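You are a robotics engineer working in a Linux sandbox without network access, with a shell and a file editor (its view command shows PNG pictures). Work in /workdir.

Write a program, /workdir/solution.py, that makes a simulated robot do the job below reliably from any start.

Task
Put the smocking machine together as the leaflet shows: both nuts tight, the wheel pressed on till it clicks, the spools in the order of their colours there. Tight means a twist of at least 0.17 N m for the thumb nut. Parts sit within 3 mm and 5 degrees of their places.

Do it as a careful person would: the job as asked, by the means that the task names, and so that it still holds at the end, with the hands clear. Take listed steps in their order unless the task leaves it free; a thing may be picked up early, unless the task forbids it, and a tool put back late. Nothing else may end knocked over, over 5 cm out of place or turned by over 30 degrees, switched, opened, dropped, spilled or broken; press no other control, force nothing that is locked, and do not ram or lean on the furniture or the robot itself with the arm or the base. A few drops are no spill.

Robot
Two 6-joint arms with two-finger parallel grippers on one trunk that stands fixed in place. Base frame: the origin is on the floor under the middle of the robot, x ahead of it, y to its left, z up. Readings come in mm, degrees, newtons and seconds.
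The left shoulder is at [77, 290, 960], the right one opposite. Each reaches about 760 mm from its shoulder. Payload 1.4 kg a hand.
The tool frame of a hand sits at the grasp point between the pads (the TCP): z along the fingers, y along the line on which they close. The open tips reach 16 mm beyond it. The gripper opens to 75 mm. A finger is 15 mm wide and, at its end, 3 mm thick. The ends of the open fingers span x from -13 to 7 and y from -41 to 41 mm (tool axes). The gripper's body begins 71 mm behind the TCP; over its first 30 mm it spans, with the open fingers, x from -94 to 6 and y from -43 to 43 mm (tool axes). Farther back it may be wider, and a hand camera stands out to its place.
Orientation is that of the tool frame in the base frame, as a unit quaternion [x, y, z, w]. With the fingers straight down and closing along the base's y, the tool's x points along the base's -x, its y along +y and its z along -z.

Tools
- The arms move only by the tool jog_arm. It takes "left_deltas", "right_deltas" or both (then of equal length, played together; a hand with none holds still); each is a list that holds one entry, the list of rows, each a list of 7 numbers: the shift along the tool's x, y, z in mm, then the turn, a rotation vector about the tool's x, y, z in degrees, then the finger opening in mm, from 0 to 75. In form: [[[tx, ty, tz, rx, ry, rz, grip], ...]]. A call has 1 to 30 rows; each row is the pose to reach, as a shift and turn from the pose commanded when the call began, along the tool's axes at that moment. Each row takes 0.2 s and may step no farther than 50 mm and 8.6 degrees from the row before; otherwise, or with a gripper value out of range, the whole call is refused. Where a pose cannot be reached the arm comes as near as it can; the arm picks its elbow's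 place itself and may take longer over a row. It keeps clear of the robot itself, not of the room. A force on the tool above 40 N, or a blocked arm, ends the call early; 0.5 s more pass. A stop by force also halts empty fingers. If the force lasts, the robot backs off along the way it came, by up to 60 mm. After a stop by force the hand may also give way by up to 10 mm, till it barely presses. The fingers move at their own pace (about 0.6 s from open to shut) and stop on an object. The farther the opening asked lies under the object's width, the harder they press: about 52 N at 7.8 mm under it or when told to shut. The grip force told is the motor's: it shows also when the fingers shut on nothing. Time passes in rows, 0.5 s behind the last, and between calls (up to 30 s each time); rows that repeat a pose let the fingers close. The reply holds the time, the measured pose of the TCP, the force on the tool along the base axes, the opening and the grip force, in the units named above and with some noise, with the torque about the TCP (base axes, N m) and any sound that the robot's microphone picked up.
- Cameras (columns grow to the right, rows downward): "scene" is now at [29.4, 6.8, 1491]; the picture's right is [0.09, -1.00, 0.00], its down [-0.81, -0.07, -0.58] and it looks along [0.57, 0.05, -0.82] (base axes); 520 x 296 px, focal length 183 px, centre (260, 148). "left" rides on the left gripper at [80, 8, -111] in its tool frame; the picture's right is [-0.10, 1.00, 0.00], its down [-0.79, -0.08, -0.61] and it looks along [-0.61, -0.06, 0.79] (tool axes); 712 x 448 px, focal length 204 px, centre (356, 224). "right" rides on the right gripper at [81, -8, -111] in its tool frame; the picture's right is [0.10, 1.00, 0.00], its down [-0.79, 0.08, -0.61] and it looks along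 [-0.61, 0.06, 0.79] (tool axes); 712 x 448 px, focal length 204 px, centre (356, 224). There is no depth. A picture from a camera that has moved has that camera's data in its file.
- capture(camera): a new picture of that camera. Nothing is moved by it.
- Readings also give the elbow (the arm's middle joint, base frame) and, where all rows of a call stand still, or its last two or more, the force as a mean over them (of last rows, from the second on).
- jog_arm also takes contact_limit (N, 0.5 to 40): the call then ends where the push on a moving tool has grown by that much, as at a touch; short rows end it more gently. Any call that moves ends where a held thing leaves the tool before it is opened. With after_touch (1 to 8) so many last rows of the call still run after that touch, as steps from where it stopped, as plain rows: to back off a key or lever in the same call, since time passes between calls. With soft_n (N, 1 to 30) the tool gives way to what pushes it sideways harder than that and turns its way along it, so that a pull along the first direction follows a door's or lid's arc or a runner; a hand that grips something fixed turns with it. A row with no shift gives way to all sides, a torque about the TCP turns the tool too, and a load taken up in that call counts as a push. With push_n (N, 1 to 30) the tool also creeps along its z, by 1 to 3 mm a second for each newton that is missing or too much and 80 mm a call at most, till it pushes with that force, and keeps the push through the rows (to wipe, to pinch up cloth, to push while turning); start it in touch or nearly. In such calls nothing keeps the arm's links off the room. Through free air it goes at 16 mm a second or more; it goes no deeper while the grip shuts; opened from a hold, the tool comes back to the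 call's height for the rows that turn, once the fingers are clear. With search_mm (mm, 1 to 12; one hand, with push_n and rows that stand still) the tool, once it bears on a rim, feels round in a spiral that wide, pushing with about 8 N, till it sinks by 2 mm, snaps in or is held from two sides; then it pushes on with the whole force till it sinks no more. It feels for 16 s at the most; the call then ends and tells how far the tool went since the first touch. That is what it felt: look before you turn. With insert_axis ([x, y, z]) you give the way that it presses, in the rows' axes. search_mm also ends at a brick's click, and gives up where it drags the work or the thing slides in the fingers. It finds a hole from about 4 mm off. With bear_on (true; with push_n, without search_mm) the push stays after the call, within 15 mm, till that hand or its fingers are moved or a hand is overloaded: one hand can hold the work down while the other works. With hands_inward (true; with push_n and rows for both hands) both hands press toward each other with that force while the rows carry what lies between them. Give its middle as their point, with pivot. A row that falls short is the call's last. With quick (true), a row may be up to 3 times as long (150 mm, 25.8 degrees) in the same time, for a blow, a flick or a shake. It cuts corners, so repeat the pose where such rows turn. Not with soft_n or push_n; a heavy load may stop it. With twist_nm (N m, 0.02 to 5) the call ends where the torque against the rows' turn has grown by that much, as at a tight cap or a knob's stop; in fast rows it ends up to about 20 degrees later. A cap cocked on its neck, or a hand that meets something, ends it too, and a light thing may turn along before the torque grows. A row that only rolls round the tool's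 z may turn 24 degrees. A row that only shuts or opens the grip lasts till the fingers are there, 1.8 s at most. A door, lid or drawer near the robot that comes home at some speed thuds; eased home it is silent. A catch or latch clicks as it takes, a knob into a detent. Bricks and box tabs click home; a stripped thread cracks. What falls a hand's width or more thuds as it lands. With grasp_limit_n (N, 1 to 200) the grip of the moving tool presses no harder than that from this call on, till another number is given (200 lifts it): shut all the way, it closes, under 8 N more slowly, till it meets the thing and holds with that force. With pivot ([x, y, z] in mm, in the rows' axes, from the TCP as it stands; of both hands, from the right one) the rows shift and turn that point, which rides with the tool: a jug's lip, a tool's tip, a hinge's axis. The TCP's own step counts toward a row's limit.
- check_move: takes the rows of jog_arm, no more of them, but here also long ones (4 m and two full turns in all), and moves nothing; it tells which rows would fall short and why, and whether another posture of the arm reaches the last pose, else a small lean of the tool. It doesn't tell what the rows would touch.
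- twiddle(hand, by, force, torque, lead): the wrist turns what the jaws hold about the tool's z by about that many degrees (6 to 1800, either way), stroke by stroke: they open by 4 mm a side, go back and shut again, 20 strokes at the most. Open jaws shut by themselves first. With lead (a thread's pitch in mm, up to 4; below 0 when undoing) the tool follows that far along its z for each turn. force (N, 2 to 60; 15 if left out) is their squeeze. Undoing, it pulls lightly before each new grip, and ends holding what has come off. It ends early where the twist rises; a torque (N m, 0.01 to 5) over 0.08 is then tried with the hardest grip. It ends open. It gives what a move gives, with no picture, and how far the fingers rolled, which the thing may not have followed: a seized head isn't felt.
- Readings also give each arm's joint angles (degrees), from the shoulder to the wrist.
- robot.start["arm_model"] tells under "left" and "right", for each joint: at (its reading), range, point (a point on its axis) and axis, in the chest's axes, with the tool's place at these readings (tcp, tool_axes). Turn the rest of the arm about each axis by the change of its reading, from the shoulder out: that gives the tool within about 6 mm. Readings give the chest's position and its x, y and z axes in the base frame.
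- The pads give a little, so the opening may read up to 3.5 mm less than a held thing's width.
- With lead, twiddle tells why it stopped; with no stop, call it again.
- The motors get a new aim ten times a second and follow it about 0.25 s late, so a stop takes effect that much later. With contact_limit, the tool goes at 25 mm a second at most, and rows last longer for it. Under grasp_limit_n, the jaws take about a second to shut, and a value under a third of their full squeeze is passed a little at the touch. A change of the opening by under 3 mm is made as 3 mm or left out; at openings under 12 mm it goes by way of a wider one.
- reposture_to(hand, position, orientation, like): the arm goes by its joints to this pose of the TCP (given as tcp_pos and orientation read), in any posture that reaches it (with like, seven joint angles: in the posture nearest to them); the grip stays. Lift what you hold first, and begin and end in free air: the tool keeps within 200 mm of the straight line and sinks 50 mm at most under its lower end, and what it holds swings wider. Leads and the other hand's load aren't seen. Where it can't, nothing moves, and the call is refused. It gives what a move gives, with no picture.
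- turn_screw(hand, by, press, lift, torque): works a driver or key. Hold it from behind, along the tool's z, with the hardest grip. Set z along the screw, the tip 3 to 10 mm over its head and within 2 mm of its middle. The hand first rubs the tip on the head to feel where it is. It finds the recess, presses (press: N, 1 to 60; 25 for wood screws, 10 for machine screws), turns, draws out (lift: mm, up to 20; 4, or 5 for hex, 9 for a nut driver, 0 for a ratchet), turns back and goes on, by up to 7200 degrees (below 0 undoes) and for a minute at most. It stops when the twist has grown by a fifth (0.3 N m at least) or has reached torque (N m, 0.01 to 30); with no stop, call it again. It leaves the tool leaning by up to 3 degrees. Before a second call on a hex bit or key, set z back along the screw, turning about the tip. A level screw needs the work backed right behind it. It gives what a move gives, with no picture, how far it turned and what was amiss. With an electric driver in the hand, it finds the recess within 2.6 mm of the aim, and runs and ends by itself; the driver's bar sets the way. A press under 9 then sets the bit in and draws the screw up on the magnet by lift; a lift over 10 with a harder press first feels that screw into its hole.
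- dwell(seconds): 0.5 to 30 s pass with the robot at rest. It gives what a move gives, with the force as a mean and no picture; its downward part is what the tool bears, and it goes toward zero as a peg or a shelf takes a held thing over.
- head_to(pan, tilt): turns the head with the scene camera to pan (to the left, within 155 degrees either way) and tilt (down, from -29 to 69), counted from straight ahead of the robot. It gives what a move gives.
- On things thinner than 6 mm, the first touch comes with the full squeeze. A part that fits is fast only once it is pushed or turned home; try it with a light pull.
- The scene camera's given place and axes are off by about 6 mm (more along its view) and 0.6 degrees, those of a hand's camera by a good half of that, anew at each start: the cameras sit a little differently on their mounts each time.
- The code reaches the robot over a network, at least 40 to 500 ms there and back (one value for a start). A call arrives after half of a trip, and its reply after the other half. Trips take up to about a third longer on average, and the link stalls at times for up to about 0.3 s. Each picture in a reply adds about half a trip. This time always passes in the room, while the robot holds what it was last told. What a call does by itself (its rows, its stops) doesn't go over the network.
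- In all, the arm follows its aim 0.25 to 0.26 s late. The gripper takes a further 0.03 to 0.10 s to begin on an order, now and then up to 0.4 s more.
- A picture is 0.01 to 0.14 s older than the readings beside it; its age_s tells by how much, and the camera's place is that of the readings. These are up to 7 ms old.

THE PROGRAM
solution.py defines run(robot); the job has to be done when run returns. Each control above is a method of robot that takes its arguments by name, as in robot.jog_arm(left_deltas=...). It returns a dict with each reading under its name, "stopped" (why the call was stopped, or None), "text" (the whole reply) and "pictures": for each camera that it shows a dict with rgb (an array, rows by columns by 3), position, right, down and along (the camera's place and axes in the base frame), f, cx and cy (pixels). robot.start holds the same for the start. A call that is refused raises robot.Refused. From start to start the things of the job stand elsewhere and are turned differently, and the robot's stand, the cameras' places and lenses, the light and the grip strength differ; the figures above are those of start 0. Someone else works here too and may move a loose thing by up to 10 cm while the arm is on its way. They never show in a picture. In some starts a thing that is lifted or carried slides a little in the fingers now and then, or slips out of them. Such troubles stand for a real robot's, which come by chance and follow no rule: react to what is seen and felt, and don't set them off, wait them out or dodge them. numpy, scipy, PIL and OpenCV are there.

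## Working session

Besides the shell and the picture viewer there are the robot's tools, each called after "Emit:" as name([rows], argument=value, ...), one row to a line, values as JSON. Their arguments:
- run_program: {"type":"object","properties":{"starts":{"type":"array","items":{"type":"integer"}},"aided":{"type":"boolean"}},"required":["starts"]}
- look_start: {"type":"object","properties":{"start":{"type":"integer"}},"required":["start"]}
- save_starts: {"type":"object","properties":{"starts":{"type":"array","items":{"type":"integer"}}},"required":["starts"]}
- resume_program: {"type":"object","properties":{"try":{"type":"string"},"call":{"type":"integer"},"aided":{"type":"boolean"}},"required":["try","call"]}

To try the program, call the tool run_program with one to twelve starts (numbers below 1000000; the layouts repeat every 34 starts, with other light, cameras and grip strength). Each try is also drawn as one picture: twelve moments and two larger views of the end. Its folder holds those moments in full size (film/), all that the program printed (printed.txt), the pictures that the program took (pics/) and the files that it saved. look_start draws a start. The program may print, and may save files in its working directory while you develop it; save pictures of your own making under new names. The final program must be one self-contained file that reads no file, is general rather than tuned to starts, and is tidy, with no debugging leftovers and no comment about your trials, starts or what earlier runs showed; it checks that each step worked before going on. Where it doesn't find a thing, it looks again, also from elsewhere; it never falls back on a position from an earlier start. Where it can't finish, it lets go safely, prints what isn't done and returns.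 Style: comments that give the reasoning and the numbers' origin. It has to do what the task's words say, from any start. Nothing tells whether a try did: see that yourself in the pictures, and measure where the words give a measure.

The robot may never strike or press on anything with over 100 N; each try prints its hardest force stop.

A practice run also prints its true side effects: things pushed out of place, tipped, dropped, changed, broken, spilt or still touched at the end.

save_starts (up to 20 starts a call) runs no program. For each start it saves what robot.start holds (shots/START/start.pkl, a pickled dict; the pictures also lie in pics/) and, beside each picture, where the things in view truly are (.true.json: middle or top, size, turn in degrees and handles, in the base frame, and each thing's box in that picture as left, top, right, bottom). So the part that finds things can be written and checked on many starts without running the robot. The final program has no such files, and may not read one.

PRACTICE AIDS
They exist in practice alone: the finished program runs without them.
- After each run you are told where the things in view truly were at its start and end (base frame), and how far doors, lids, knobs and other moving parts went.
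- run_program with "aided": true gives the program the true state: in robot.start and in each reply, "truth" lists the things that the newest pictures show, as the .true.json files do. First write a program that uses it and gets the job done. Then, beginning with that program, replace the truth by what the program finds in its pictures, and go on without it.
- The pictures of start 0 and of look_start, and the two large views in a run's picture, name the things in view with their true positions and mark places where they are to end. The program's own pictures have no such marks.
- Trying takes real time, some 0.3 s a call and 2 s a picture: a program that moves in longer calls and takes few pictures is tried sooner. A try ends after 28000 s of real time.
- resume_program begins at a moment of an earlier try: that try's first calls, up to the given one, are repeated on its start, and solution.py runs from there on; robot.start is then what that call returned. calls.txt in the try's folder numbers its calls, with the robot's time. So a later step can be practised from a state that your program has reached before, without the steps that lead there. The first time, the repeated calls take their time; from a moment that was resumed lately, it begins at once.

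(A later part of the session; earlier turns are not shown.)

```bash
cd /workdir; cat src/l_nut.py src/o_job.py
```

```text
from k_seat import *
# ----------------------------------------------------------------------------
# Screwing a nut down. The robot's own twiddle turns about the tool's z as it is read, which is degrees off and
# can't be stood upright at far places; so the strokes are made here, about the stud's true axis
# ----------------------------------------------------------------------------

PITCH = 1.0  # mm a turn, as the nut is seen to sink
STROKE, NUT_OPENING = 140, 36.0  # degrees that one call's rows can turn, and 6 mm of room on each side of the nut
TIGHT = 0.25  # N m: half as much again as the task's 0.17, for the torque is only reckoned from the motors


class Strokes:
    """An arm, the fingers' tilt, their tips' height over the nut's middle, and the azimuths (clockwise) of a stroke."""

    def __init__(self, arm, tilt, rise, centres, relief):
        self.arm, self.tilt, self.rise, self.cost = arm, tilt, rise, np.inf
        azimuths = np.arange(180, -181, -5)
        tools = np.array([self.tools(centre, azimuths) for centre in centres])
        q = arm.joints(np.concatenate([tools, shifted(tools[:1], Z * 20)]))
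        left = spare(q).min(0)
        for opening in (24, NUT_OPENING + 2):
            left[left > 4] *= HAND_CLOUD.clearance(relief, tools[-1, left > 4], opening) >= 0
        for first, count in itertools.product(range(len(azimuths)), range(7, STROKE // 5 + 2)):
            some = slice(first, first + count)
            if len(left[some]) == count and left[some].min() > 4:
                strain = (max(22 - left[some].min(), 0) / 15) ** 2 + (max(70 - q[0, some, 2].min(), 0) / 30) ** 2
                cost = 3 * STROKE / (5 * count - 5) + ((tilt - 15) / 25) ** 2 + rise / 2 + strain
                if cost < self.cost:
                    self.cost, self.start, self.end = cost, azimuths[first], azimuths[some][-1]

    def tools(self, centre, azimuths):
        return np.array([pointing(centre + Z * self.rise, azimuth, self.tilt) @ pose(-TIP_MIDDLE) for azimuth in azimuths])

    def turn(self, centre, start, end, opening, **options):
        """One call: the fingers shut or open, then the hand swings round the stud, easing in and out."""
        count = min(int(abs(end - start) / 5.4) + 2, 27)
        t = np.arange(1, count + 1) / count
        aims = self.arm.commands(self.arm.joints(self.tools(centre, start + (end - start) * t * t * (3 - 2 * t))))[0]
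        self.arm.send([self.arm.aim] + aims + aims[-1:] * 2, opening, **options)

    def make(self, centre, **options):
        """Turns the nut by one stroke, bearing on it with 2 N, and comes back open. Returns the twist that was
        reached, which is the limit's where that ended the stroke."""
        arm = self.arm
        arm.load = -2.0
        try:
            self.turn(centre, self.start, self.end, 0.0, **options)
            twist = arm.moment[2]
        except Trouble as stop:
            trace("  stop", stop, arm.moment)  # DEV
            if not ("twist_nm" in options and any(word in str(stop) for word in ("twist", "torque"))):
                raise
            twist = options["twist_nm"]
        finally:
            arm.load = 0.0
        middle = (self.start + self.end) / 2
        width, azimuth = arm.width, middle + wrap(heading(arm.tool()[:3, 1]) - 90 - middle)
        trace("  stroke", options, "%.2f %.2f" % (twist, arm.moment[2]), width, "%.0f" % azimuth, arm.force)  # DEV
        if "twist_nm" in options:
            arm.send(arm.ease())
        self.turn(centre, azimuth, self.start, NUT_OPENING)
        if not 20 < width < 26.5:
            raise Trouble("the fingers did not get hold of the nut on its stud")
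        return twist


def plan_strokes(arms, place):
    world = arms[0].world
    centres, relief = [place.thing.T[:3, 3], apply(world.base[1], place.T[:3, 3])], world.relief(but=place.thing)
    best = min((Strokes(arm, tilt, rise, centres, relief) for arm in arms for tilt in range(5, 61, 5) for rise in (-1.0, 0.5)),
               key=lambda strokes: strokes.cost)
    if not np.isfinite(best.cost):
        raise Trouble("no hand has room to turn the %s" % place.name)
    trace("strokes", best.arm.name, best.tilt, best.rise, best.start, best.end, best.cost)  # DEV
    return best


def tighten(strokes, place):
    """Runs the nut down under a light grip, which slips once it is seated, then turns it with a firm grip until
    the twist has twice reached the limit."""
    arm, nut, world = strokes.arm, place.thing, strokes.arm.world
    lead = PITCH * (strokes.start - strokes.end) / 360

    def measure(expected):
        """The nut's height over its seat, and its middle, as seen."""
        view, home = arm.look(), world.base[1] @ place.T
        start = shifted(home, Z * expected)
        fit = fit_thing([view], NUT.shape, start, start, belief(1, 1), world.bodies(but=nut))
        trace("nut", "%.2f" % fit.share, fit.T[:3, 3] - home[:3, 3], arm.robot.true(NUT, fit.T, True))  # DEV
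        if fit.share < 0.4:
            raise Trouble("the %s is not seen on its stud" % place.name)
        nut.T = shifted(home, Z * max(fit.T[2, 3] - home[2, 3], 0))
        return nut.T[2, 3] - home[2, 3], np.r_[(fit.T[:2, 3] + home[:2, 3]) / 2, nut.T[2, 3]]

    def start(centre):
        return strokes.tools(centre, [strokes.start])[0]

    arm.travel(arm.joints(shifted(start(nut.T[:3, 3]), Z * 18)), NUT_OPENING)
    arm.look()
    arm.slide(start(nut.T[:3, 3]))
    first = height = nut.T[2, 3] - place.T[2, 3]
    seated = stops = 0
    for count in range(int(16 / lead)):
        height, centre = measure(max(height - lead * (count > 0), 0))
        arm.settle(start(centre), 1.5)
        if height > 1.0 and count * lead < first + 1:  # heights are seen to about half a mm
            strokes.make(centre, grasp_limit_n=15)
            continue
        seated += lead * (height < 1.5)
        tight = strokes.make(centre, grasp_limit_n=40 if seated < 1.5 + 2 * lead else 60, twist_nm=TIGHT) >= TIGHT
        stops = stops + 1 if tight else 0
        if stops == 2 or seated > 1.5 + 6 * lead:
            break
    height = measure(0)[0]
    arm.slide(shifted(arm.tool(), Z * 20))
    if height > 1.5 or stops < 2:
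        raise Trouble("the %s does not come tight on its seat" % place.name)
    nut.T = world.base[1] @ place.T
from n_search import *
# ----------------------------------------------------------------------------
# The job
# ----------------------------------------------------------------------------

ATTEMPTS = 8  # for each place


class Job:
    def __init__(self, robot):
        self.robot, self.arms, self.places = robot, [Arm(robot, "left"), Arm(robot, "right")], places()
        self.world = self.drawn = None

    def prepare(self):
        """Finds the board, the leaflet and all parts. Those that lie oddly get a closer look."""
        for arm in self.arms:
            arm.park()
        world = self.world = find_world(self.robot)
        views = []
        for arm in self.arms:
            arm.site, arm.world = world.site, world
        for arm, spots in zip(self.arms, SURVEY):
            calibrate(use(arm, self.arms))
            views += visit(arm, self.arms, [np.r_[spot, MAT] for spot in spots])
        place_lost(views, world)
        self.drawn = read_leaflet(self.arms, views)
        for thing in world.loose():
            thing.lost = thing.leaning or not thing.kind.upright(thing.T)
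        if world.lost():
            search(self.arms, views)

    def spool_order(self):
        """The spools as they belong on the pins, from the left."""
        spools = [thing for thing in self.world.things if thing.kind is SPOOL]
        for spool in spools:
            spool.lost |= spool.colour is None
        if any(spool.colour is None for spool in spools):
            raise Trouble("a spool is missing")
        return [spools[k] for k in match_colours(self.drawn, [spool.colour for spool in spools])]

    def part_for(self, place):
        things = [thing for thing in self.world.loose() if thing.kind is place.kind]
        if place.kind is SPOOL:
            right = self.spool_order()[PIN_Y.index(place.T[1, 3])]
            things = [thing for thing in things if thing is right] or ([] if right.lost else things)
        if not things:
            raise Trouble("the part for the %s is missing" % place.name)
        return min(things, key=lambda thing: norm(thing.T[:3, 3] - place.T[:3, 3]))

    def pick_up(self, thing, move):
        trace("=====", thing.kind.name, thing.T[:3, 3], move.arm.name, "%.1f" % move.cost, "to", move.left[:3, 3], "call", self.robot.n)  # DEV
        take(use(move.arm, self.arms), thing, move)
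        lift(move.arm)
        check_hold(move.arm)

    def to_come(self, before=None):
        """The parts as they will stand in the machine: all of them, or those that go in before that kind."""
        places = itertools.takewhile(lambda place: place.kind is not before, self.places)
        return [(place.kind.shape, place.pose(self.world)) for place in places]

    def make_room(self):
        """Moves parts off the base, and away from where the growing machine would keep the hands from them."""
        world = self.world
        for thing in world.loose():
            if world.level(thing.T[None, :3, 3])[0] == BASE and not thing.leaning:
                self.clear_away([thing])
            elif not self.places[0].thing and thing.kind.weight < 0.3 and norm(thing.T[:2, 3]) < 230:
                reliefs = [Relief([world.base] + bodies, world.ground) for bodies in ([], self.to_come(thing.kind))]
                now, later = (Station(thing.kind, thing.T).rate(self.arms, relief).check(relief).costs.min() for relief in reliefs)
                if later > now + 5:
                    self.clear_away([thing])

    def clear_away(self, things):
        """Carries the first of these parts that a hand can get at to a free spot."""
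        for thing in things:
            start = pick_station(thing, self.arms, self.world.relief(but=thing))
            if np.isfinite(start.costs).any():
                move = move_aside(start, self.arms, Relief(self.to_come(), self.world.relief()))
                self.pick_up(thing, move)
                put_down(move.arm, move.left)
                return

    def nearest(self, points, but=None):
        """The loose parts within a hand's width of these points, the nearest first."""
        distance = {t: min(norm((t.T[:3, 3] - p)[:2]) for p in points) for t in self.world.loose() if t is not but}
        return sorted((t for t in distance if distance[t] < 90), key=distance.get)

    def bring(self, place):
        """Brings the right part into the place, by way of stops on the mat if need be. Returns the arm that holds it."""
        self.make_room()
        world, thing = self.world, self.part_for(place)
        for _ in range(4):
            goal = place.station(world)
            try:
                move = next_move(thing, goal, self.arms, world.relief(but=thing))
            except Trouble:
                self.clear_away(self.nearest([thing.T[:3, 3], goal.T[:3, 3]], but=thing))
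                raise
            likeness = inv(world.base[1]) @ move.left
            self.pick_up(thing, move)
            if move.end is goal:
                seat(move.arm, place, likeness)
                thing.T, thing.fitted, place.thing = shifted(world.base[1] @ likeness, -place.way * place.short), True, thing
                return move.arm
            put_down(move.arm, move.left)
        raise Trouble("the %s gets no nearer to its place" % thing.kind.name)

    def fit_wheel(self, place):
        left, right = self.arms
        if place.thing is None:
            left.heard = right.heard = ""
            self.bring(place)
        if right.thing is not place.thing:  # it sits on its spigot, but only the right hand can press it from there
            if left.thing:
                release(left)
            relief = self.world.relief(but=place.thing)
            station = Station(WHEEL, place.thing.T, -Y * 10).rate([right], relief).check(relief)
            move = Move([right], station, station)
            if not np.isfinite(move.cost):
                raise Trouble("the right hand can't get at the wheel")
            take(use(right, self.arms), place.thing, move)
        if not clicked(left, right):
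            press_wheel(right, left)
        place.thing.T = self.world.base[1] @ place.T
        centre_roller(right, place)
        release(right)
        if sits([right.look()], self.world, place.thing) is False:
            raise Trouble("the wheel does not sit right")

    def fill(self, place):
        if place.kind is WHEEL:
            self.fit_wheel(place)
        elif place.thing is None:
            arm = self.bring(place)
            release(arm)
            views = [arm.look()]
            if sits(views, self.world, place.thing) is False:
                views += look_round(self.arms, place.T[:3, 3])
                if sits(views, self.world, place.thing) is False:
                    find_hanging(views, self.world, place, place.thing)
                    raise Trouble("the %s does not sit right" % place.name)
        if place.kind is NUT:
            strokes = plan_strokes(self.arms, place)
            use(strokes.arm, self.arms)
            tighten(strokes, place)
        place.done = True

    def free_hands(self):
        """Each hand lets go where that is safe: a part in its place stays there, any other goes onto the mat."""
        for arm in self.arms:
            thing = arm.thing
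            if thing:
                arm.send(arm.ease())
            if thing and arm.width < 3:
                thing.held, thing.lost, arm.thing, arm.load = False, not thing.fitted, None, 0.0
                if thing.lost:
                    thing.T = arm.tool() @ arm.grasp
            elif thing and thing.fitted:
                release(arm)
            elif thing:
                lift(arm)
                start = Station(thing.kind, arm.tool() @ arm.grasp)
                start.costs = np.full((1, *start.tools.shape[:2]), np.inf)
                start.costs[0, 0, arm.hold] = 0
                put_down(arm, move_aside(start, [arm], self.world.relief()).left)
            elif arm.opening == 0 and arm.width > 3:
                arm.send(arm.ease())
                arm.set_fingers(min(arm.width + 11, FULL_OPENING))

    def inspect(self, spots):
        """Looks at the machine, and opens those places anew whose parts can be put right without undoing others.
        Returns the places whose parts are seen amiss."""
        views = survey(self.arms, spots)
        filled, amiss = [place for place in self.places if place.thing], []
        for place in filled:
            covered = place.kind is not filled[-1].kind
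            if sits(views, self.world, place.thing, covered) is not False:
                continue
            views += look_round(self.arms, place.thing.T[:3, 3])
            if sits(views[-3:], self.world, place.thing, covered) is False:
                amiss.append(place)
                screwed_on = place.kind is NUT and place.thing.T[2, 3] < place.T[2, 3] + 5.5
                if not (covered or screwed_on or place.kind is WHEEL):
                    find_hanging(views[-3:], self.world, place, place.thing)
        return views, amiss

    def recover(self, place):
        """Takes stock after something went wrong. If it keeps going wrong, no loose part's place is trusted."""
        self.free_hands()
        for thing in self.world.loose() if place.failures % 4 == 0 else []:
            thing.lost = True
            thing.T = None
        views = self.inspect(([(-10, 70)], [(-10, -70)]))[0]
        check_loose(views, self.world)
        if self.world.lost():
            search(self.arms, views)
        thing = next((t for t in self.world.lost() if t.kind is place.kind), None)
        if thing and not place.thing:  # it may have slipped from the fingers into its place
            find_hanging(look_round(self.arms, place.T[:3, 3]), self.world, place, thing)
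            if not thing.lost and near_enough(thing.T, place.pose(self.world)):
                thing.T, thing.fitted, place.thing = place.pose(self.world), True, thing

    def assemble(self):
        troubled = None
        while not all(place.done for place in self.places):
            try:
                if troubled:
                    self.recover(troubled)
                troubled = next(place for place in self.places if not place.done)
                self.fill(troubled)
                print("fitted:", troubled.name)
                trace("DONE", troubled.name, self.robot.n, self.robot.last["clock"])  # DEV
                troubled = None
            except Trouble as trouble:
                print("%s: %s" % (troubled.name, trouble))
                trace("TROUBLE", troubled.name, trouble, self.robot.n, self.robot.last["clock"])  # DEV
                troubled.failures += 1
                if troubled.failures >= 4 and troubled.kind in (NUT, WHEEL, SPOOL): troubled.done = True; print("SKIP"); continue  # DEV
                if troubled.failures >= 5: raise  # DEV
                if troubled.failures >= ATTEMPTS:
                    raise
            except Exception:  # DEV
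                print("CRASH", traceback.format_exc()[-700:]); troubled.done = True  # DEV
                if troubled.kind not in (NUT, WHEEL, SPOOL) or troubled.failures > 90: raise  # DEV
                troubled.failures += 50  # DEV

    def check(self):
        """The last look at the whole machine. Returns what is amiss; places that can be put right are open again."""
        views, amiss = self.inspect(([(-10, 70), (-60, 30)], [(-60, -30), (-10, -90)]))
        pins = [place for place in self.places if place.kind is SPOOL]
        colours = [place.thing and thread_colour(views, self.world, place.thing) for place in pins]
        if all(colour is not None for colour in colours):
            for place, colour in zip(pins, colours):
                place.thing.colour = colour
            for place, spool in zip(pins, self.spool_order()):
                if place.thing is not spool:
                    amiss.append(place)
                    find_hanging(views, self.world, place, place.thing)
        return amiss

    def leave(self):
        """Lets go of whatever is held and takes both hands clear."""
        for step in [self.free_hands] * 2 + [arm.park for arm in self.arms] * 2:
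            try:
                step()
            except Trouble as trouble:
                print("while leaving:", trouble)


def run(robot):
    robot = Rec(robot)  # DEV
    job, amiss = Job(robot), []
    robot.job = job  # DEV
    try:
        job.prepare()
        for _ in range(3):
            job.assemble()
            amiss = job.check()
            if all(place.done for place in job.places):
                break
    except (Trouble, robot.Refused) as trouble:
        print("giving up:", trouble)
    job.leave()
    undone = [place.name for place in job.places if place in amiss or not place.done]
    print("not done: " + ", ".join(undone) if undone else "the machine is put together")
    robot.judge(job)  # DEV
```

```bash
cd /workdir; cat src/d_parts.py src/f_board.py src/f_hand.py src/b_joints.py
```

```text
from c_shape import *
# ----------------------------------------------------------------------------
# The kit, as measured in close pictures. All places are in the board's frame: its origin is under the middle of
# the machine's base, x runs away from the robot, y to the left, and z is the height over the floor
# ----------------------------------------------------------------------------

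TABLE, MAT, BASE = 740.0, 749.1, 765.0  # heights of the three surfaces
BOARD = np.array([[-190.0, -400.0], [130.0, 400.0]])
SLOT_X, SLOT_Y = 25.0, 85.0  # middles of the base's two slots
PIN_X, PIN_Y, PIN_TOP = -47.0, (80.0, 40.0, 0.0, -40.0, -80.0), 787.0  # the spools' pins, from the left
CHEEK_FOOT = 753.0  # height of a seated cheek's bottom
CHEEK_HEIGHT, CHEEK_SLOT, STUD_X, STUD_TOP = 67.0, 28.0, 16.5, 84.5  # in the cheek's own frame
JOURNAL, SHOULDER = 6.0, 99.0  # a roller's bearing radius, and where the drive roller steps down for the wheel
LYING = rot(X, 90)  # lays a round part's axis (its z) along -y


def slot(shape, x, y, top):
    """A slot for a cheek."""
    shape.rectangle(x - 25.5, x + 25.5, y - 6.4, y + 6.4, top)
    shape.box((x - 25.5, y - 6.4, top - 1), (x + 25.5, y + 6.4, top - 0.5), edges=False)


def board_shape():
    s = Shape(2.5)
    s.box((*BOARD[0], TABLE), (*BOARD[1], MAT), edges=False)
    s.rectangle(-185.1, 124.9, -395.1, 395.1, MAT)
    s.box((10, 180, MAT), (90, 320, 760.9))  # the cheeks' rack
    s.box((-155, -340, MAT), (-95.2, -300, 758.9))  # the wheel's stand
    for side in (1, -1):
        slot(s, 50, 250 + side * 35, 760.9)
        s.box((-13.5, side * 83 - 255, MAT), (83.5, side * 83 - 245, 767))  # the rollers' cradle
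    s.pitch = 1.0
    for y in PIN_Y:
        s.rod((-130, 200 + 1.25 * y, 0), Z, 1.9, MAT, 761.2, (False, True))  # pegs for spare spools
    return s


def base_shape():
    s = Shape(2.5)
    s.box((-70, -100, MAT), (70, 100, BASE))
    for side in (1, -1):
        slot(s, SLOT_X, side * SLOT_Y, BASE)
    s.pitch = 1.0
    for y in PIN_Y:
        s.rod((PIN_X, y, 0), Z, 2.4, BASE, PIN_TOP, (False, True))
    return s


def leaflet_shape():
    """The leaflet on its easel. The origin is under the middle of its lower edge, at the table's height."""
    s = Shape(4.0)
    s.loop(on_leaflet([(-210, 0), (210, 0), (210, 300), (-210, 300)]))
    s.pitch = 1.5
    s.line(*on_leaflet([(-76, 33), (-6, 11.5)]))  # the base in the drawing of the finished machine
    s.line(*on_leaflet([(-6, 11.5), (15, 29.5)]))
    s.solids.append(Solid(np.vstack([on_leaflet([(-210, 300), (210, 300), (-210, 0), (210, 0)]), box_corners((0, -210, 0), (193, 210, 1))])))
    return s


def on_leaflet(places):
    """Points of the leaflet, given in mm to the right and up from the middle of its lower edge. It leans by 30 degrees."""
    return np.asarray(places, float) @ [-Y, rot(Y, 30) @ Z] + Z * 5.4


def cheek_shape():
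    s, top, low = Shape(), CHEEK_HEIGHT - 0.2, CHEEK_SLOT - 0.2
    s.prism([(-24.8, 0), (24.8, 0), (24.8, top), (6.4, top), (6.4, low), (-6.4, low), (-6.4, top), (-24.8, top)], -5.9, 5.9)
    for x0, x1, z in ((-24.8, -6.4, top), (6.4, 24.8, top), (-24.8, 24.8, low)):
        s.box((x0, -5.9, 0), (x1, 5.9, z), edges=False)
    s.rod((STUD_X, 0, 0), Z, 2.9, top, STUD_TOP)
    s.rod((-STUD_X, 0, 0), Z, 2.65, top, 74.7)
    return s


def roller_shape(drive):
    s = Shape(1.5)
    s.rod(0 * Z, Z, 12.65, -73, 73)
    s.rod(0 * Z, Z, 5.9, -94, -73, (True, False))
    s.rod(0 * Z, Z, 5.9, 73, SHOULDER if drive else 94, (False, True))
    if drive:
        s.rod(0 * Z, Z, 3.8, SHOULDER, 112.3, (False, True))
    return s


def block_shape():
    s = Shape(0.7)
    s.box((-10.9, 7, -7), (10.9, 9.4, 7))
    s.box((-10.9, -9.4, -7), (10.9, -7, 7))
    s.box((-5.8, -7, -7), (5.8, 7, 7))
    return s


def strap_shape():
    s = Shape(0.7)
    s.box((-24.85, -7.2, -4.35), (24.85, 7.2, 4.35))
    for x, z in itertools.product((STUD_X, -STUD_X), (4.35, -4.35)):
        s.rim((x, 0, z), Z, 3.5)
    return s


def nut_shape():
    s = Shape(0.7)
    s.rod(0 * Z, Z, 12.3, -1.8, 6.7)
    s.rod(0 * Z, Z, 6.0, -6.7, -1.8, (True, False))
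    for z in (6.7, -6.7):
        s.rim(z * Z, Z, 3.5)
    return s


def wheel_shape():
    s = Shape()
    s.rod(0 * Z, Z, 21.9, -7.6, 7.6)
    s.rim(-7.9 * Z, Z, 4.2)
    return s


def spool_shape():
    s = Shape(0.7)
    s.rod(0 * Z, Z, 11.1, -14.3, 14.3, (False, False))
    for z in (15, -15):
        s.rod(0 * Z, Z, 11.8, *sorted((z, z * 14.3 / 15)))
        s.rim(z * Z, Z, 3.5)
    return s


class Kind:
    """A sort of part.
    grips: closing axis, point between the pads, width, how far the tips may reach past that point (best first), cost;
    rests: the axes that point up when it lies still, the usual one first;
    flips: the axes about which half a turn leaves it the same, as any turn about z does for a round part;
    weight in N."""

    def __init__(self, name, shape, grips, rests, flips=(), round_part=False, weight=0.2):
        self.name, self.shape, self.round, self.weight = name, shape, round_part, weight
        self.rests = [swing(up, Z) for up in rests]
        self.flips = [np.eye(3)] + [rot(axis, 180) for axis in flips]
        spins = [rot(Z, a) for a in range(0, 360, 10)] if round_part else [np.eye(3)]
        self.alike = np.array([pose(R=flip @ spin) for flip in self.flips for spin in spins])
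        self.corners, self.cloud = shape.corners(), shape.cloud(3.0)
        grasps = []  # the tool's pose in the part's frame, coming from all round each closing axis
        for axis, point, width, depths, cost in grips:
            for y, angle, depth in itertools.product((axis, -axis), range(0, 360, 5), depths):
                z = rot(axis, angle) @ np.roll(axis, 1)
                T = pose(point, np.c_[np.cross(y, z), y, z]) @ pose(Z * depth - TIP_MIDDLE)
                grasps.append((T, width, cost + 0.25 * abs(depths[0] - depth)))
        self.grasps, self.widths, self.costs = map(np.array, zip(*grasps))
        Kind.known[name] = self  # DEV

    known = {}  # DEV
    def __reduce__(self): return (kind_named, (self.name,))  # DEV

    def resting(self, R, x, y, level):
        """Its pose when it is turned by R and its lowest point is at that level."""
        return pose((x, y, level - (self.corners @ R[2]).min()), R)

    def upright(self, T):
        """Whether at the pose T it lies the usual way up."""
        return ((T @ self.alike)[:, 2, :3] @ self.rests[0][2]).max() > 0.99


def kind_named(name): return Kind.known[name]  # DEV
TIP_MIDDLE = np.array([1.75, 0, 16])  # the middle of the fingers' end edge, in the tool frame
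CHEEK = Kind("cheek", cheek_shape(), [(Y, (-14, 0, 52), 12.0, (10,), 0), (X, (0, 0, 55), 49.6, (6, 3, 0), 4)],
             (Z, Y, -Y, X, -X), weight=0.8)
DRIVE_ROLLER = Kind("drive roller", roller_shape(True), [(X, (0, 0, 0), 25.3, (9, 6, 4), 0)], (X,), (), True, 3.0)
TOP_ROLLER = Kind("top roller", roller_shape(False), [(X, (0, 0, 0), 25.3, (9, 6, 4), 0)], (X,), (X,), True, 3.0)
# Blocks and straps go in right beside a roller's end, whose crest the fingers pass best if they hold them off the middle.
BLOCK = Kind("bearing block", block_shape(), [(Y, (0, 0, 0), 19.0, (3, 1, -1, -2, -3), 0), (Y, (5, 0, 0), 19.0, (2, 0, -1, -2), 0.5),
                                              (X, (0, 0, 0), 21.8, (3, 1, -1), 4), (Z, (0, 0, 0), 14.0, (3, 1, -1), 4)], (Z, X, Y), (X, Y, Z))
STRAP = Kind("top strap", strap_shape(), [(Y, (0, 0, 0), 14.5, (2, 0), 0), (Y, (15, 0, 0), 14.5, (2, 1, 0, -1), 0.5),
                                          (X, (0, 0, 0), 49.7, (2, 0, -1), 4), (Z, (0, 0, 0), 8.7, (3, 1), 4)], (Z, Y), (X, Y, Z))
NUT = Kind("thumb nut", nut_shape(), [(X, (0, 0, 2.5), 24.6, (5, 3, 1), 0), (Z, (0, 0, 0), 13.4, (3, 1), 4)], (Z, X, -Z), (), True)
WHEEL = Kind("hand wheel", wheel_shape(), [(X, (0, 0, 0), 44.0, (5, 3, 1), 0)], (X, Z, -Z), (), True, 0.3)
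SPOOL = Kind("spool", spool_shape(), [(X, (0, 0, 0), 23.0, (4, 1, -2), 0)], (Z, X), (X,), True)
PARTS = {CHEEK: 2, DRIVE_ROLLER: 1, BLOCK: 2, TOP_ROLLER: 1, STRAP: 2, NUT: 2, WHEEL: 1, SPOOL: 5}
# How a part sits in the board's rack, cradle or stand. Whether it is there is for the pictures to tell.
HOLDERS = [(CHEEK, pose((50, 215, 751))), (CHEEK, pose((50, 285, 751))), (DRIVE_ROLLER, pose((0, -250, 766.8), LYING)),
           (TOP_ROLLER, pose((70, -250, 766.8), LYING)), (WHEEL, pose((-123.5, -320, 772.7), LYING))]


class Thing:
    """One part and where it is believed to be; if it is lost, where it was seen last, or None."""

    def __init__(self, kind):
        self.kind, self.T, self.colour = kind, None, None
        self.lost, self.held, self.fitted, self.leaning = True, False, False, False

    @property
    def body(self):
        return self.kind.shape, self.T


class Relief:
    """The height of whatever stands on the table, on a grid of 1 mm. The hands come from above, so a pose that
    clears this can also be reached straight down."""

    LOW, SIZE = np.array([-620.0, -850.0]), np.array([980, 1800])

    def __init__(self, bodies, under=None):
        self.heights = np.full(self.SIZE, TABLE, np.float32) if under is None else under.heights.copy()
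        self.widened = {}
        for shape, T in bodies:
            for solid in shape.solids:
                cells = self.cells(apply(T, solid.corners))
                (i0, j0), (i1, j1) = cells.min(0), cells.max(0) + 1
                x, y = np.ogrid[i0:i1, j0:j1]
                top, bottom = np.inf, -np.inf
                for *normal, offset in solid.planes @ inv(T):
                    level = -(normal[0] * (x + self.LOW[0]) + normal[1] * (y + self.LOW[1]) + offset)
                    if normal[2] > -1e-5:
                        top = np.minimum(top, level / max(normal[2], 1e-5))
                    else:
                        bottom = np.maximum(bottom, level / normal[2])
                patch = self.heights[i0:i1, j0:j1]
                patch[:] = np.where(top >= bottom, np.maximum(patch, top), patch)

    def cells(self, points):
        return np.round(points[..., :2] - self.LOW).astype(int).clip(0, self.SIZE - 1)

    def height(self, points, margin):
        """The height of the highest thing within `margin` mm of each point."""
        if margin not in self.widened:
            disc = cv2.getStructuringElement(cv2.MORPH_ELLIPSE, (2 * margin + 1,) * 2)
            self.widened[margin] = cv2.dilate(self.heights, disc)
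        cells = self.cells(points)
        return self.widened[margin][cells[..., 0], cells[..., 1]]

    def clearance(self, points, margin):
        return (points[..., 2] - self.height(points, margin)).min(-1)


class World:
    """The board, the machine's base on it, the parts, and where the robot stands (site: its frame in the board's)."""

    def __init__(self, site):
        self.site = site
        self.board, self.base = (board_shape(), np.eye(4)), (base_shape(), np.eye(4))
        self.things, self.scenery = [Thing(kind) for kind, count in PARTS.items() for _ in range(count)], []
        beam, cloths = Shape(), Shape()
        beam.box((-100, -420, TABLE), (125, 420, 900), edges=False)  # it carries the arms
        cloths.box((-230, 660, TABLE), (320, 940, 850), edges=False)  # heaps at the table's left end
        self.ground = Relief([self.board, (beam, site), (cloths, np.eye(4))])

    def machine(self):
        return [self.base] + [t.body for t in self.things if t.fitted and not t.held]

    def move_base(self, T):
        """The base lies loose on the mat, and takes along what is fitted to it."""
        for thing in self.things:
            if thing.fitted:
                thing.T = T @ inv(self.base[1]) @ thing.T
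        self.base = self.base[0], T

    def lost(self):
        return [t for t in self.things if t.lost]

    def loose(self):
        return [t for t in self.things if not (t.fitted or t.held or t.lost)]

    def bodies(self, but=None):
        """All that stands still."""
        return [self.board, self.base] + self.scenery + [t.body for t in self.things if not (t.held or t.lost or t is but)]

    def relief(self, but=None):
        return Relief(self.bodies(but)[1:], self.ground)

    def floors(self):
        """The broad boxes of the board and the base, on which a part can lie: (solid, pose), the lowest first."""
        return [(s, T) for shape, T in (self.board, self.base) for s in shape.solids if np.ptp(s.corners, axis=0)[:2].min() > 45]

    def level(self, points):
        """The height of the floor under each point."""
        level = np.full(np.shape(points)[:-1], TABLE)
        for solid, T in self.floors():
            over = (np.abs(apply(inv(T), points) - solid.middle)[..., :2] < np.ptp(solid.corners, axis=0)[:2] / 2).all(-1)
            level[over] = solid.corners[:, 2].max()
        return level
from e_find import *
# ----------------------------------------------------------------------------
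# Finding the board, and the machine's base on it
# ----------------------------------------------------------------------------


def find_board(view):
    """The board's pose in the robot's base frame from a scene picture, or None. The machine's green base is the
    greenest patch of that size at table height in front of the robot; the edges then give the exact place."""
    x, y = np.meshgrid(np.arange(200, 850, 4.0), np.arange(-600, 600, 4.0), indexing="ij")
    uv = view.project(np.stack([x, y, np.full_like(x, BASE)], -1))[0]
    green = np.clip(-sample(view.tone, uv)[..., 1], 0, 0.3) * view.inside(uv)
    inner, outer = cv2.blur(green, (50, 35)), cv2.blur(green, (70, 55))
    best = np.unravel_index((1.5 * inner - outer).argmax(), x.shape)
    guess, board = pose((x[best], y[best], 0)), board_shape()
    board.add(base_shape(), np.eye(4))
    information = belief((25, 25, 0.1), (0.01, 0.01, 10))
    fits = [fit_thing([view], board, guess @ pose(R=rot(Z, yaw)), guess, information, spreads=(3, 2, 1.4, 1)) for yaw in (0, -7, 7, -14, 14)]
    fit = max(fits, key=lambda f: f.found)
    trace("board", fit.T[:3, 3], rotvec(fit.T), "%.2f" % fit.share)  # DEV
    return fit.T if fit.share > 0.3 else None


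def follow_base(view, world, others):
    """Measures the base, with all that is fitted to it, in a located view, for the work may push it about; if it is
    not near its last place, looks for it within 12 cm. Returns whether it is seen well."""
    shape, T = Shape(), world.base[1]
    for part, at in world.machine():
        shape.add(part, inv(T) @ at)

    def fit_from(start):
        return fit_thing([view], shape, start, start, belief((3, 3, 0.01), (0.001, 0.001, 2)), others, (4, 2.5, 1.5, 1, 0.8))

    near = sharpness(view, apply(T, box_corners((-50, -80, BASE), (50, 80, BASE)))).max() > 0.75
    others = others + [world.board]
    fit = fit_from(T)
    if near and fit.visible > 350 and fit.share < 0.5:
        points, tangents, lengths = shape.edges(apply(inv(T), view.T[:3, 3]))
        some = np.flatnonzero(~shape.hides(points, apply(inv(T), view.T[:3, 3])))
        some = some[::len(some) // 300 + 1]
        steps = np.array(list(itertools.product(range(-120, 121, 5), range(-120, 121, 5), [0], [0], [0], range(-24, 25, 4))), float)
        poses = np.array([nudge(T, step) for step in steps])
        scores = np.concatenate([view.match(apply(P, points[some]), tangents[some] @ P[:, :3, :3].swapaxes(1, 2), lengths[some], 3)
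                                 for P in np.array_split(poses, 40)])
        fit = best_fit([fit] + [fit_from(poses[k]) for k in distinct(scores, steps, 9, 5)])
    step = gap(fit.T, T)
    seen = fit.found > 250 and fit.share > 0.5
    if near: trace("  base %.2f %d" % (fit.share, fit.found), step[[0, 1, 5]], gap(fit.T, np.eye(4))[[0, 1, 5]])  # DEV
    moved = norm(step * [1, 1, 0, 0, 0, 1.7])  # about what its corners have gone; under 0.6 mm is scatter
    if near and seen and moved > 0.6:
        world.move_base(fit.T)
    return seen and (near or moved < 2)
from f_board import *
from b_joints import *
# ----------------------------------------------------------------------------
# The hand's own shape, in the tool frame, as one hand's camera shows the other hand
# ----------------------------------------------------------------------------

FULL_OPENING = 75.0
TIP, TIP_FRONT, TIP_REAR = 16.0, 7.5, -4.0
# A finger is a wedge. For each level z: its front and rear edge (x), and its inner and outer face (y, from the pad).
FINGER = [(TIP, TIP_FRONT, TIP_REAR, 0, 2.5), (-14, 8, -35, 0.5, 7), (-36, 8.5, -62, 2, 16), (-52, 9, -90, 2.5, 22),
          (-70, 9, -90, 2.5, 22)]
# The two outlines of a finger that its own camera sees against the table.
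FINGER_OUTLINES = [[(7.78, 1.89, 14.13), (8.03, 6.86, -14.26), (8.35, 12.25, -28), (8.67, 21.7, -51.6)],
                   [(-2.83, -0.12, 15), (-17.12, -0.04, 0), (-34.77, 1.15, -20)], [(-2.83, 0.3, 16.13), (-2.83, 1.5, 16.13)]]


def finger_solids(opening, sides=(1, -1), fatter=0.0):
    return [Solid([(x, side * (opening / 2 + y), z + fatter) for z, front, rear, inner, outer in levels
                   for x in (front + fatter, rear - fatter) for y in (inner - fatter, outer + fatter)])
            for side in sides for levels in zip(FINGER, FINGER[1:])]


def body_solids():
    return [Solid(box_corners((-94, -50, -85), (8, 50, -60))), Solid(box_corners((-76, -32, -200), (-12, 32, -85)))]


def hand_screen(opening):
    """What the hand hides from its camera, with a rim for the picture's blur."""
    shape = Shape()
    shape.solids = finger_solids(opening, fatter=0.7) + body_solids()
    return shape


def finger_outlines(opening):
    shape = Shape()
    for side, outline in itertools.product((1, -1), FINGER_OUTLINES):
        corners = (np.array(outline) + Y * opening / 2) * [1, side, 1]
        for a, b in zip(corners, corners[1:]):
            shape.line(a, b)
    return shape


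class HandCloud:
    """Points on the hand for clearance checks: dense on the fingertips, which work within a millimetre or two
    of other things, and sparse on the rest, which keeps well away."""

    def __init__(self):
        tip, *root = finger_solids(0, (1,))
        housing = apply(pose((80, 0, -110), rot(Y, -37.5)), box_corners((-23, -32, -26), (23, 32, 2)))
        strut = box_corners((-12, -16, -130), (75, 16, -118))
        rest = body_solids() + [Solid(housing), Solid(strut)]
        self.fine = tip.cloud(2.5), np.vstack([s.cloud(7.0) for s in root]), np.vstack([s.cloud(12.0) for s in rest])
        self.rough = tip.corners, np.vstack([s.corners for s in root]), np.vstack([s.corners for s in rest])

    def points(self, opening, rough=False):
        tip, root, rest = self.rough if rough else self.fine
        return [np.vstack([p + Y * opening / 2, (p + Y * opening / 2) * [1, -1, 1]]) for p in (tip, root)] + [rest]

    def clearance(self, relief, T, opening, rough=False, wider=0):
        """Spare height of the hand at one pose or many; 0 is the least that is worked with. A rough check takes
        the corners only: quick, and right wherever it finds no room."""
        margins = ((1, 1.0), (3, 3.0), (8, 6.0))  # sideways and below: for the tips, the fingers' roots, the rest
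        return np.min([relief.clearance(apply(T, points), beside + wider) - below
                       for points, (beside, below) in zip(self.points(opening, rough), margins)], axis=0)


HAND_CLOUD = HandCloud()
from a_geom import *
# ----------------------------------------------------------------------------
# Kinematics. Lengths and ranges are those of the robot's arm model; side is 1 for the left arm, -1 for the right
# ----------------------------------------------------------------------------

DOWN = np.diag([-1.0, 1.0, -1.0])  # the tool's axes with the fingers straight down
UPPER_ARM, FOREARM, WRIST, HAND = np.array([[0, 0, 264], [245, 0, 60], [0, 0, -74], [-44, 0, -166.3]])
SHOULDER_OUT = 20.0
# The elbow is straight at 14 degrees, and near that the arm loses its way; 38 costs only 11 mm of reach.
JOINT_RANGE = np.array([[-148, 173], [-88, 118], [38, 175], [-88, 88], [2, 178], [-118, 118]], float)


def pointing(p, azimuth, tilt):
    """The tool at p, its fingers tilted from straight down toward the azimuth, closing along a level line."""
    return pose(p, rot(Z, azimuth) @ rot(Y, -tilt) @ DOWN)


def shoulder(side):
    return np.array([60.0, 300.0 * side, 960.0])


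def chain(side, q):
    """The tool's pose at the joint angles q, and each joint's axis and a point on it."""
    a = rot(Z, -side * q[0])
    b = a @ rot(Y, q[1])
    c = b @ rot(Y, q[2] - 90)
    d = c @ rot(Y, q[3] - 90)
    e = d @ rot(X, side * (q[4] - 90))
    f = e @ rot(Z, side * q[5])
    points = np.cumsum([shoulder(side), a @ X * SHOULDER_OUT, b @ UPPER_ARM, c @ FOREARM, d @ WRIST, 0 * X], axis=0)
    axes = np.array([-side * Z, a @ Y, a @ Y, a @ Y, side * d @ X, side * e @ Z])
    return pose(points[-1] + f @ HAND, f @ DOWN), axes, points


def forward(side, q):
    return chain(side, q)[0]


def jacobian(side, q, offset=0.0):
    """Shift (mm) and turn (degrees) of the point at this offset from the TCP, for a degree of each joint."""
    T, axes, points = chain(side, q)
    return np.c_[np.radians(np.cross(axes, T[:3, 3] + offset - points)), axes].T


def backward(side, T):
    """The joint angles for one tool pose or an array of them. Beyond reach, the elbow comes out straight."""
    f = T[..., :3, :3] @ DOWN
    wrist = T[..., :3, 3] - f @ HAND - shoulder(side)
    pan = np.arctan2(wrist[..., 1], wrist[..., 0])
    cos, sin = np.cos(pan)[..., None], np.sin(pan)[..., None]
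    ahead, across = cos * f[..., 0, :] + sin * f[..., 1, :], cos * f[..., 1, :] - sin * f[..., 0, :]
    pitch = np.arctan2(ahead[..., 2], f[..., 2, 2])
    lean, roll = -np.arcsin(np.clip(across[..., 2], -1, 1)), np.arctan2(across[..., 0], across[..., 1])
    out = np.hypot(wrist[..., 0], wrist[..., 1]) - SHOULDER_OUT - WRIST[2] * np.sin(pitch)
    up = wrist[..., 2] - WRIST[2] * np.cos(pitch)
    upper, fore = norm(UPPER_ARM), norm(FOREARM)
    bend = np.arccos(np.clip((out ** 2 + up ** 2 - upper ** 2 - fore ** 2) / (2 * upper * fore), -1, 1))
    lift = np.arctan2(out, up) - np.arctan2(fore * np.sin(bend), upper + fore * np.cos(bend))
    elbow = bend + np.arctan2(FOREARM[2], FOREARM[0])
    q = [-side * pan, lift, elbow, pitch - lift - elbow + np.pi, np.pi / 2 + side * lean, side * roll]
    return np.degrees(np.stack(q, -1))


def spare(q):
    """Degrees left to the nearest end of a joint's range."""
    return np.minimum(q - JOINT_RANGE[:, 0], JOINT_RANGE[:, 1] - q).min(-1)
```

```bash
cd /workdir; cat src/n_search.py dev/harness.py; cat dev/lg.py dev/pic.py
```

```text
from m_wheel import *
# ----------------------------------------------------------------------------
# Looking about
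# ----------------------------------------------------------------------------

GAZE = rot(Y, -15) @ Z  # in the tool frame: the camera's line that passes well in front of the open fingertips
# Spots to look at, for the left and the right hand: first round the board, then along the table's far parts.
SURVEY = ([(-150, 60), (20, 60), (20, 250), (20, 440), (-150, 440), (-150, 250)], [(-150, -130), (-150, -330), (30, -330), (20, -130)])
OUTSKIRTS = ([(-70, 150), (-200, 160), (-190, 540), (-60, 350), (90, 540), (150, 330), (140, 110)],
             [(-70, -40), (-200, -30), (-70, -240), (-180, -490), (50, -490), (150, -300), (140, -90)])


def viewpoint(arm, spot, relief, height=VIEW_HEIGHT, tilts=(-15, -5, 5, 15, 30)):
    """The cost and the joint angles of the easiest posture at that height from which the camera faces the spot."""
    best = np.inf, None
    for azimuth, tilt in itertools.product(range(-90, 91, 15), tilts):
        R = pointing(0 * Z, azimuth, tilt)[:3, :3]
        ray, offset = R @ GAZE, R @ arm.mount[:3, 3]
        tool = pose(spot + ray * (height + offset[2] - spot[2]) / ray[2] - offset, R)
        q = arm.joints(tool)
        cost = ((tilt - tilts[1]) / 20) ** 2 + (q[5] / 50) ** 2 + (max(25 - spare(q), 0) / 10) ** 2
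        if spare(q) > 3 and cost < best[0] and HAND_CLOUD.clearance(relief, tool, FULL_OPENING, wider=12) > 4:
            best = cost, q
    return best


def use(arm, arms):
    """Gets the other arm out of this one's way."""
    for other in arms:
        if other is not arm:
            other.park()
    return arm


def visit(arm, arms, spots, **options):
    """Views of those spots that the arm can face."""
    views, relief = [], arm.world.relief()
    for spot in spots:
        q = viewpoint(arm, spot, relief, **options)[1]
        if q is not None:
            use(arm, arms).travel(q, FULL_OPENING)
            views.append(arm.look())
    return [view for view in views if view.located]


def nearer(arms, spot, **options):
    relief = arms[0].world.relief()
    return min(arms, key=lambda arm: viewpoint(arm, spot, relief, **options)[0] + norm(apply(arm.site, shoulder(arm.side)) - spot) / 100)


def look_round(arms, spot):
    """Three views of what lies within some 150 mm of a spot."""
    spot = np.r_[spot[:2], MAT]
    return visit(nearer(arms, spot), arms, spot + circle(0 * Z, Z, 65, 3)[0])


def survey(arms, spots):
    return [view for arm, mine in zip(arms, spots) for view in visit(arm, arms, [np.r_[spot, MAT] for spot in mine])]


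def search(arms, views=()):
    """Looks for the lost parts: round where they were, then all over the board, then beyond it."""
    world, views = arms[0].world, list(views)
    for spots in (None, SURVEY, OUTSKIRTS):
        if spots and world.lost():
            views += survey(arms, spots)
        for thing in [] if spots else world.lost():
            views += [] if thing.T is None else look_round(arms, thing.T[:3, 3])
        check_loose(views, world)
        place_lost(views, world)
    return views


def calibrate(arm):
    """Finds the camera's mount and, from a first view of the board, the arm's errors."""
    for x, y, azimuth in ((-110, 170, -25), (-80, 120, -40), (-130, 240, 0)):
        arm.travel(arm.joints(pointing((x, y * arm.side, 880), azimuth * arm.side, 5)).clip(*JOINT_RANGE.T))
        if arm.find_mount() and arm.look().located:
            return
    raise Trouble("the %s hand's camera does not make out its fingers and the board" % arm.name)


def find_world(robot):
    """The board and the leaflet, from the scene camera."""
    for pan, tilt in ((0, 52), (-15, 46), (15, 46), (0, 62), (0, 38)):
        robot.head_to(pan=pan, tilt=tilt)
        view = View(robot.capture(camera="scene")["pictures"]["scene"])
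        board = find_board(view)
        if board is not None:
            world = World(inv(board))
            view.T = locate_camera(view, world.bodies(), world.site @ view.told, belief(15, 1.0)).T
            leaflet = find_leaflet(view)
            if leaflet is not None:
                world.scenery = [(LEAFLET, leaflet)]
                return world
    raise Trouble("the board and the leaflet are not in sight")


def read_leaflet(arms, views):
    """The spools' colours as the leaflet has them, from a close view of its drawing."""
    world = arms[0].world
    for height, aside in ((900, 0), (925, 0), (900, 40), (900, -40), (880, 0)):
        T = world.scenery[0][1]
        spot, options = apply(T, on_leaflet([DRAWN_THREADS[2] + (aside, 0)]))[0], dict(height=height, tilts=(30, 40, 50))
        for view in visit(nearer(arms, spot, **options), arms, [spot], **options):
            others = world.machine() + [thing.body for thing in world.loose()]
            T = fit_thing(views + [view], LEAFLET, T, T, belief((10, 10, 2), (0.5, 0.5, 3)), others, (6, 4, 3, 2, 1.4, 1, 0.8)).T
            world.scenery = [(LEAFLET, T)]
            colours = drawn_colours(view, T)
            if colours is not None:
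                return colours
    raise Trouble("the leaflet's drawing can't be read")
import sys,pickle,time,traceback,os
import numpy as np, cv2
NAMES={'cheek':'slotted cheek','spool':'gathering spool'}
class Rec:
    """wraps robot: counts calls, records them; truth (aided runs) is used for logging only"""
    def __init__(s,robot,n0=0):
        s._r=robot; s.start=robot.start; s.Refused=robot.Refused; s.n=n0; s.log=[]; s.truth=None; s.notes=[]; s.last=dict(robot.start); s.B=None; s.t0=time.time(); s.job=None; s.recent=[]
        s.note(robot.start)
    def note(s,r):
        if r.get('truth'):
            s.truth=r['truth']; s.recent=(s.recent+[r['truth']])[-12:]
            for t in s.truth:
                if s.B is None and t['name']=='top roller': s.B=np.array([t['centre'][0]-70,t['centre'][1]+250,0])
    def __getattr__(s,name):
        if name.startswith('_'): raise AttributeError(name)
        f=getattr(s._r,name)
        def call(**k):
            s.n+=1
            try: r=f(**k)
            except s.Refused as e:
                s.log.append((s.n,name,k,{'refused':str(e)})); raise
            q=dict(r); q.pop('text',None)
            if q.get('pictures'): q['pictures']={c:{a:b for a,b in p.items() if a!='rgb'} for c,p in q['pictures'].items()}
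            s.log.append((s.n,name,k,q)); s.last.update(r); s.note(r)
            if r.get('heard') or r.get('stopped'): open('trace.txt','a').write('!! call %d %s %s\n'%(s.n,r.get('heard'),r.get('stopped')))
            if s.n%100==0: s.save()
            return r
        return call
    def save(s):
        pickle.dump((s.log,s.notes),open('log.pkl','wb'))
    def true(s,kind,T,yaw=False):
        if not s.truth or s.B is None: return '#%d'%s.n
        c=kind.corners; p=T[:3,:3]@((c.min(0)+c.max(0))/2)+T[:3,3]
        m=[t for t in s.truth if t['name']==NAMES.get(kind.name,kind.name)]
        if not m: return '#%d T?'%s.n
        t=min(m,key=lambda t:np.linalg.norm(t['centre']-s.B-p)); d=t['centre']-s.B-p
        return '#%d T(%.1f %.1f %.1f)'%(s.n,*d)+(' yaw %d tilt %d'%(t['yaw'],t['tilt']) if yaw else '')
    def held(s,arm,view,free):
        s.notes.append(dict(n=s.n,arm=arm.name,kind=arm.thing.kind.name,T=view.T,mount=arm.mount,gripped=arm.gripped,width=arm.width,free=free,base=arm.world.base[1],
            things=[(t.kind.name,t.T,t.fitted) for t in arm.world.things if not (t.held or t.lost)],B=s.B))
    def judge(s,job):
        s.save()
        out='clock %.0f calls %d real %.0f cpu %.0f'%(s.last['clock'],s.n,time.time()-s.t0,time.process_time())
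        if s.truth and s.B is not None:
            L=[t for tr in s.recent[-4:][::-1] for t in tr]
            b=[t for t in L if t['name'].endswith('base')]
            if b:
                b=b[0]; a=np.radians(b['yaw']+90); R=np.array([[np.cos(a),-np.sin(a),0],[np.sin(a),np.cos(a),0],[0,0,1]]); o=np.r_[b['centre'][:2],0]
                out+=' base %s yaw %s'%((o-s.B)[:2],b['yaw']); worst=[]
                for p in job.places:
                    c=p.kind.corners; q=R@(p.T[:3,:3]@((c.min(0)+c.max(0))/2)+p.T[:3,3])+o
                    m=[t for t in L if t['name']==NAMES.get(p.kind.name,p.kind.name)]
                    if not m: worst.append((99,p.name,None)); continue
                    t=min(m,key=lambda t:np.linalg.norm(t['centre']-q)); d=t['centre']-q
                    worst.append((np.linalg.norm(d),p.name,t['tilt'])); open('trace.txt','a').write('JUDGE %s %s yaw %s tilt %s\n'%(p.name,d.round(1),t['yaw'],t['tilt']))
                out+=' worst '+', '.join('%s %.1f'%(n,d) for d,n,_ in sorted(worst,key=lambda w:-w[0])[:3])
        print(out); open('trace.txt','a').write('END '+out+'\n')
    def show(s,view,things,others=(),T=None,r=56):
        T=things[0][1] if T is None else T
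        c=things[0][0].corners(); c=T[:3,:3]@((c.min(0)+c.max(0))/2)+T[:3,3]; sc=3
        c=view.project(c)[0]; x0=int(np.clip(c[0]-r,0,view.size[0]-2*r)); y0=int(np.clip(c[1]-r,0,view.size[1]-2*r))
        im=cv2.resize(view.rgb[y0:y0+2*r,x0:x0+2*r,::-1],None,fx=sc,fy=sc,interpolation=cv2.INTER_CUBIC)
        uv=np.round((view.project(view.edges(things,others)[0])[0]-[x0,y0]+.5)*sc-.5).astype(int); uv=uv[((uv>=0)&(uv<2*r*sc)).all(1)]
        im[uv[:,1],uv[:,0]]=(0,255,255); im=np.ascontiguousarray(im[::-1,::-1]); cv2.putText(im,str(s.n),(3,14),0,.5,(0,255,255),1)
        cv2.imwrite('dbg_%04d.jpg'%s.n,im,[cv2.IMWRITE_JPEG_QUALITY,92])
import sys,pickle,glob,numpy as np
d=glob.glob('/workdir/runs/'+sys.argv[1]+'*')[0]; name=sys.argv[2]; a,b=int(sys.argv[3]),int(sys.argv[4])
log=pickle.load(open(d+'/log.pkl','rb'))[0]
for n,nm,k,r in log:
    if a<=n<=b:
        rows=k.get(name+'_deltas'); 
        t=[(x['centre'],x['yaw'],x['tilt']) for x in r.get('truth') or [] if len(sys.argv)>5 and sys.argv[5] in x['name']]
        print(n,nm[:3],len(rows[0]) if rows else '',np.round(rows[0][-1],1) if rows else '',r.get(name+'_tcp_pos'),r.get(name+'_force'),r.get(name+'_moment'),r.get(name+'_gripper_width'),r.get('heard') or '',t or '')
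import sys,glob,pickle,re,os
def pics(run):
    """call number -> picture file"""
    d=glob.glob('/workdir/runs/'+run+'*')[0]
    calls=[int(l.split()[0]) for l in open(d+'/calls.txt') if l.strip().endswith('capture')]
    files=sorted((f for f in glob.glob(d+'/pics/*.png') if not os.path.basename(f).startswith('000')),key=lambda f:int(os.path.basename(f).split('_')[0]))
    return calls,files
if __name__=='__main__':
    calls,files=pics(sys.argv[1])
    if len(calls)!=len(files): print(len(calls),len(files),[os.path.basename(f) for f in files[:8]],calls[:8],file=sys.stderr)
    m=dict(zip(calls[::-1],files[::-1]))
    for a in sys.argv[2:]:
        n,*c=a.split(':'); print(':'.join([m[int(n)]]+c))
```

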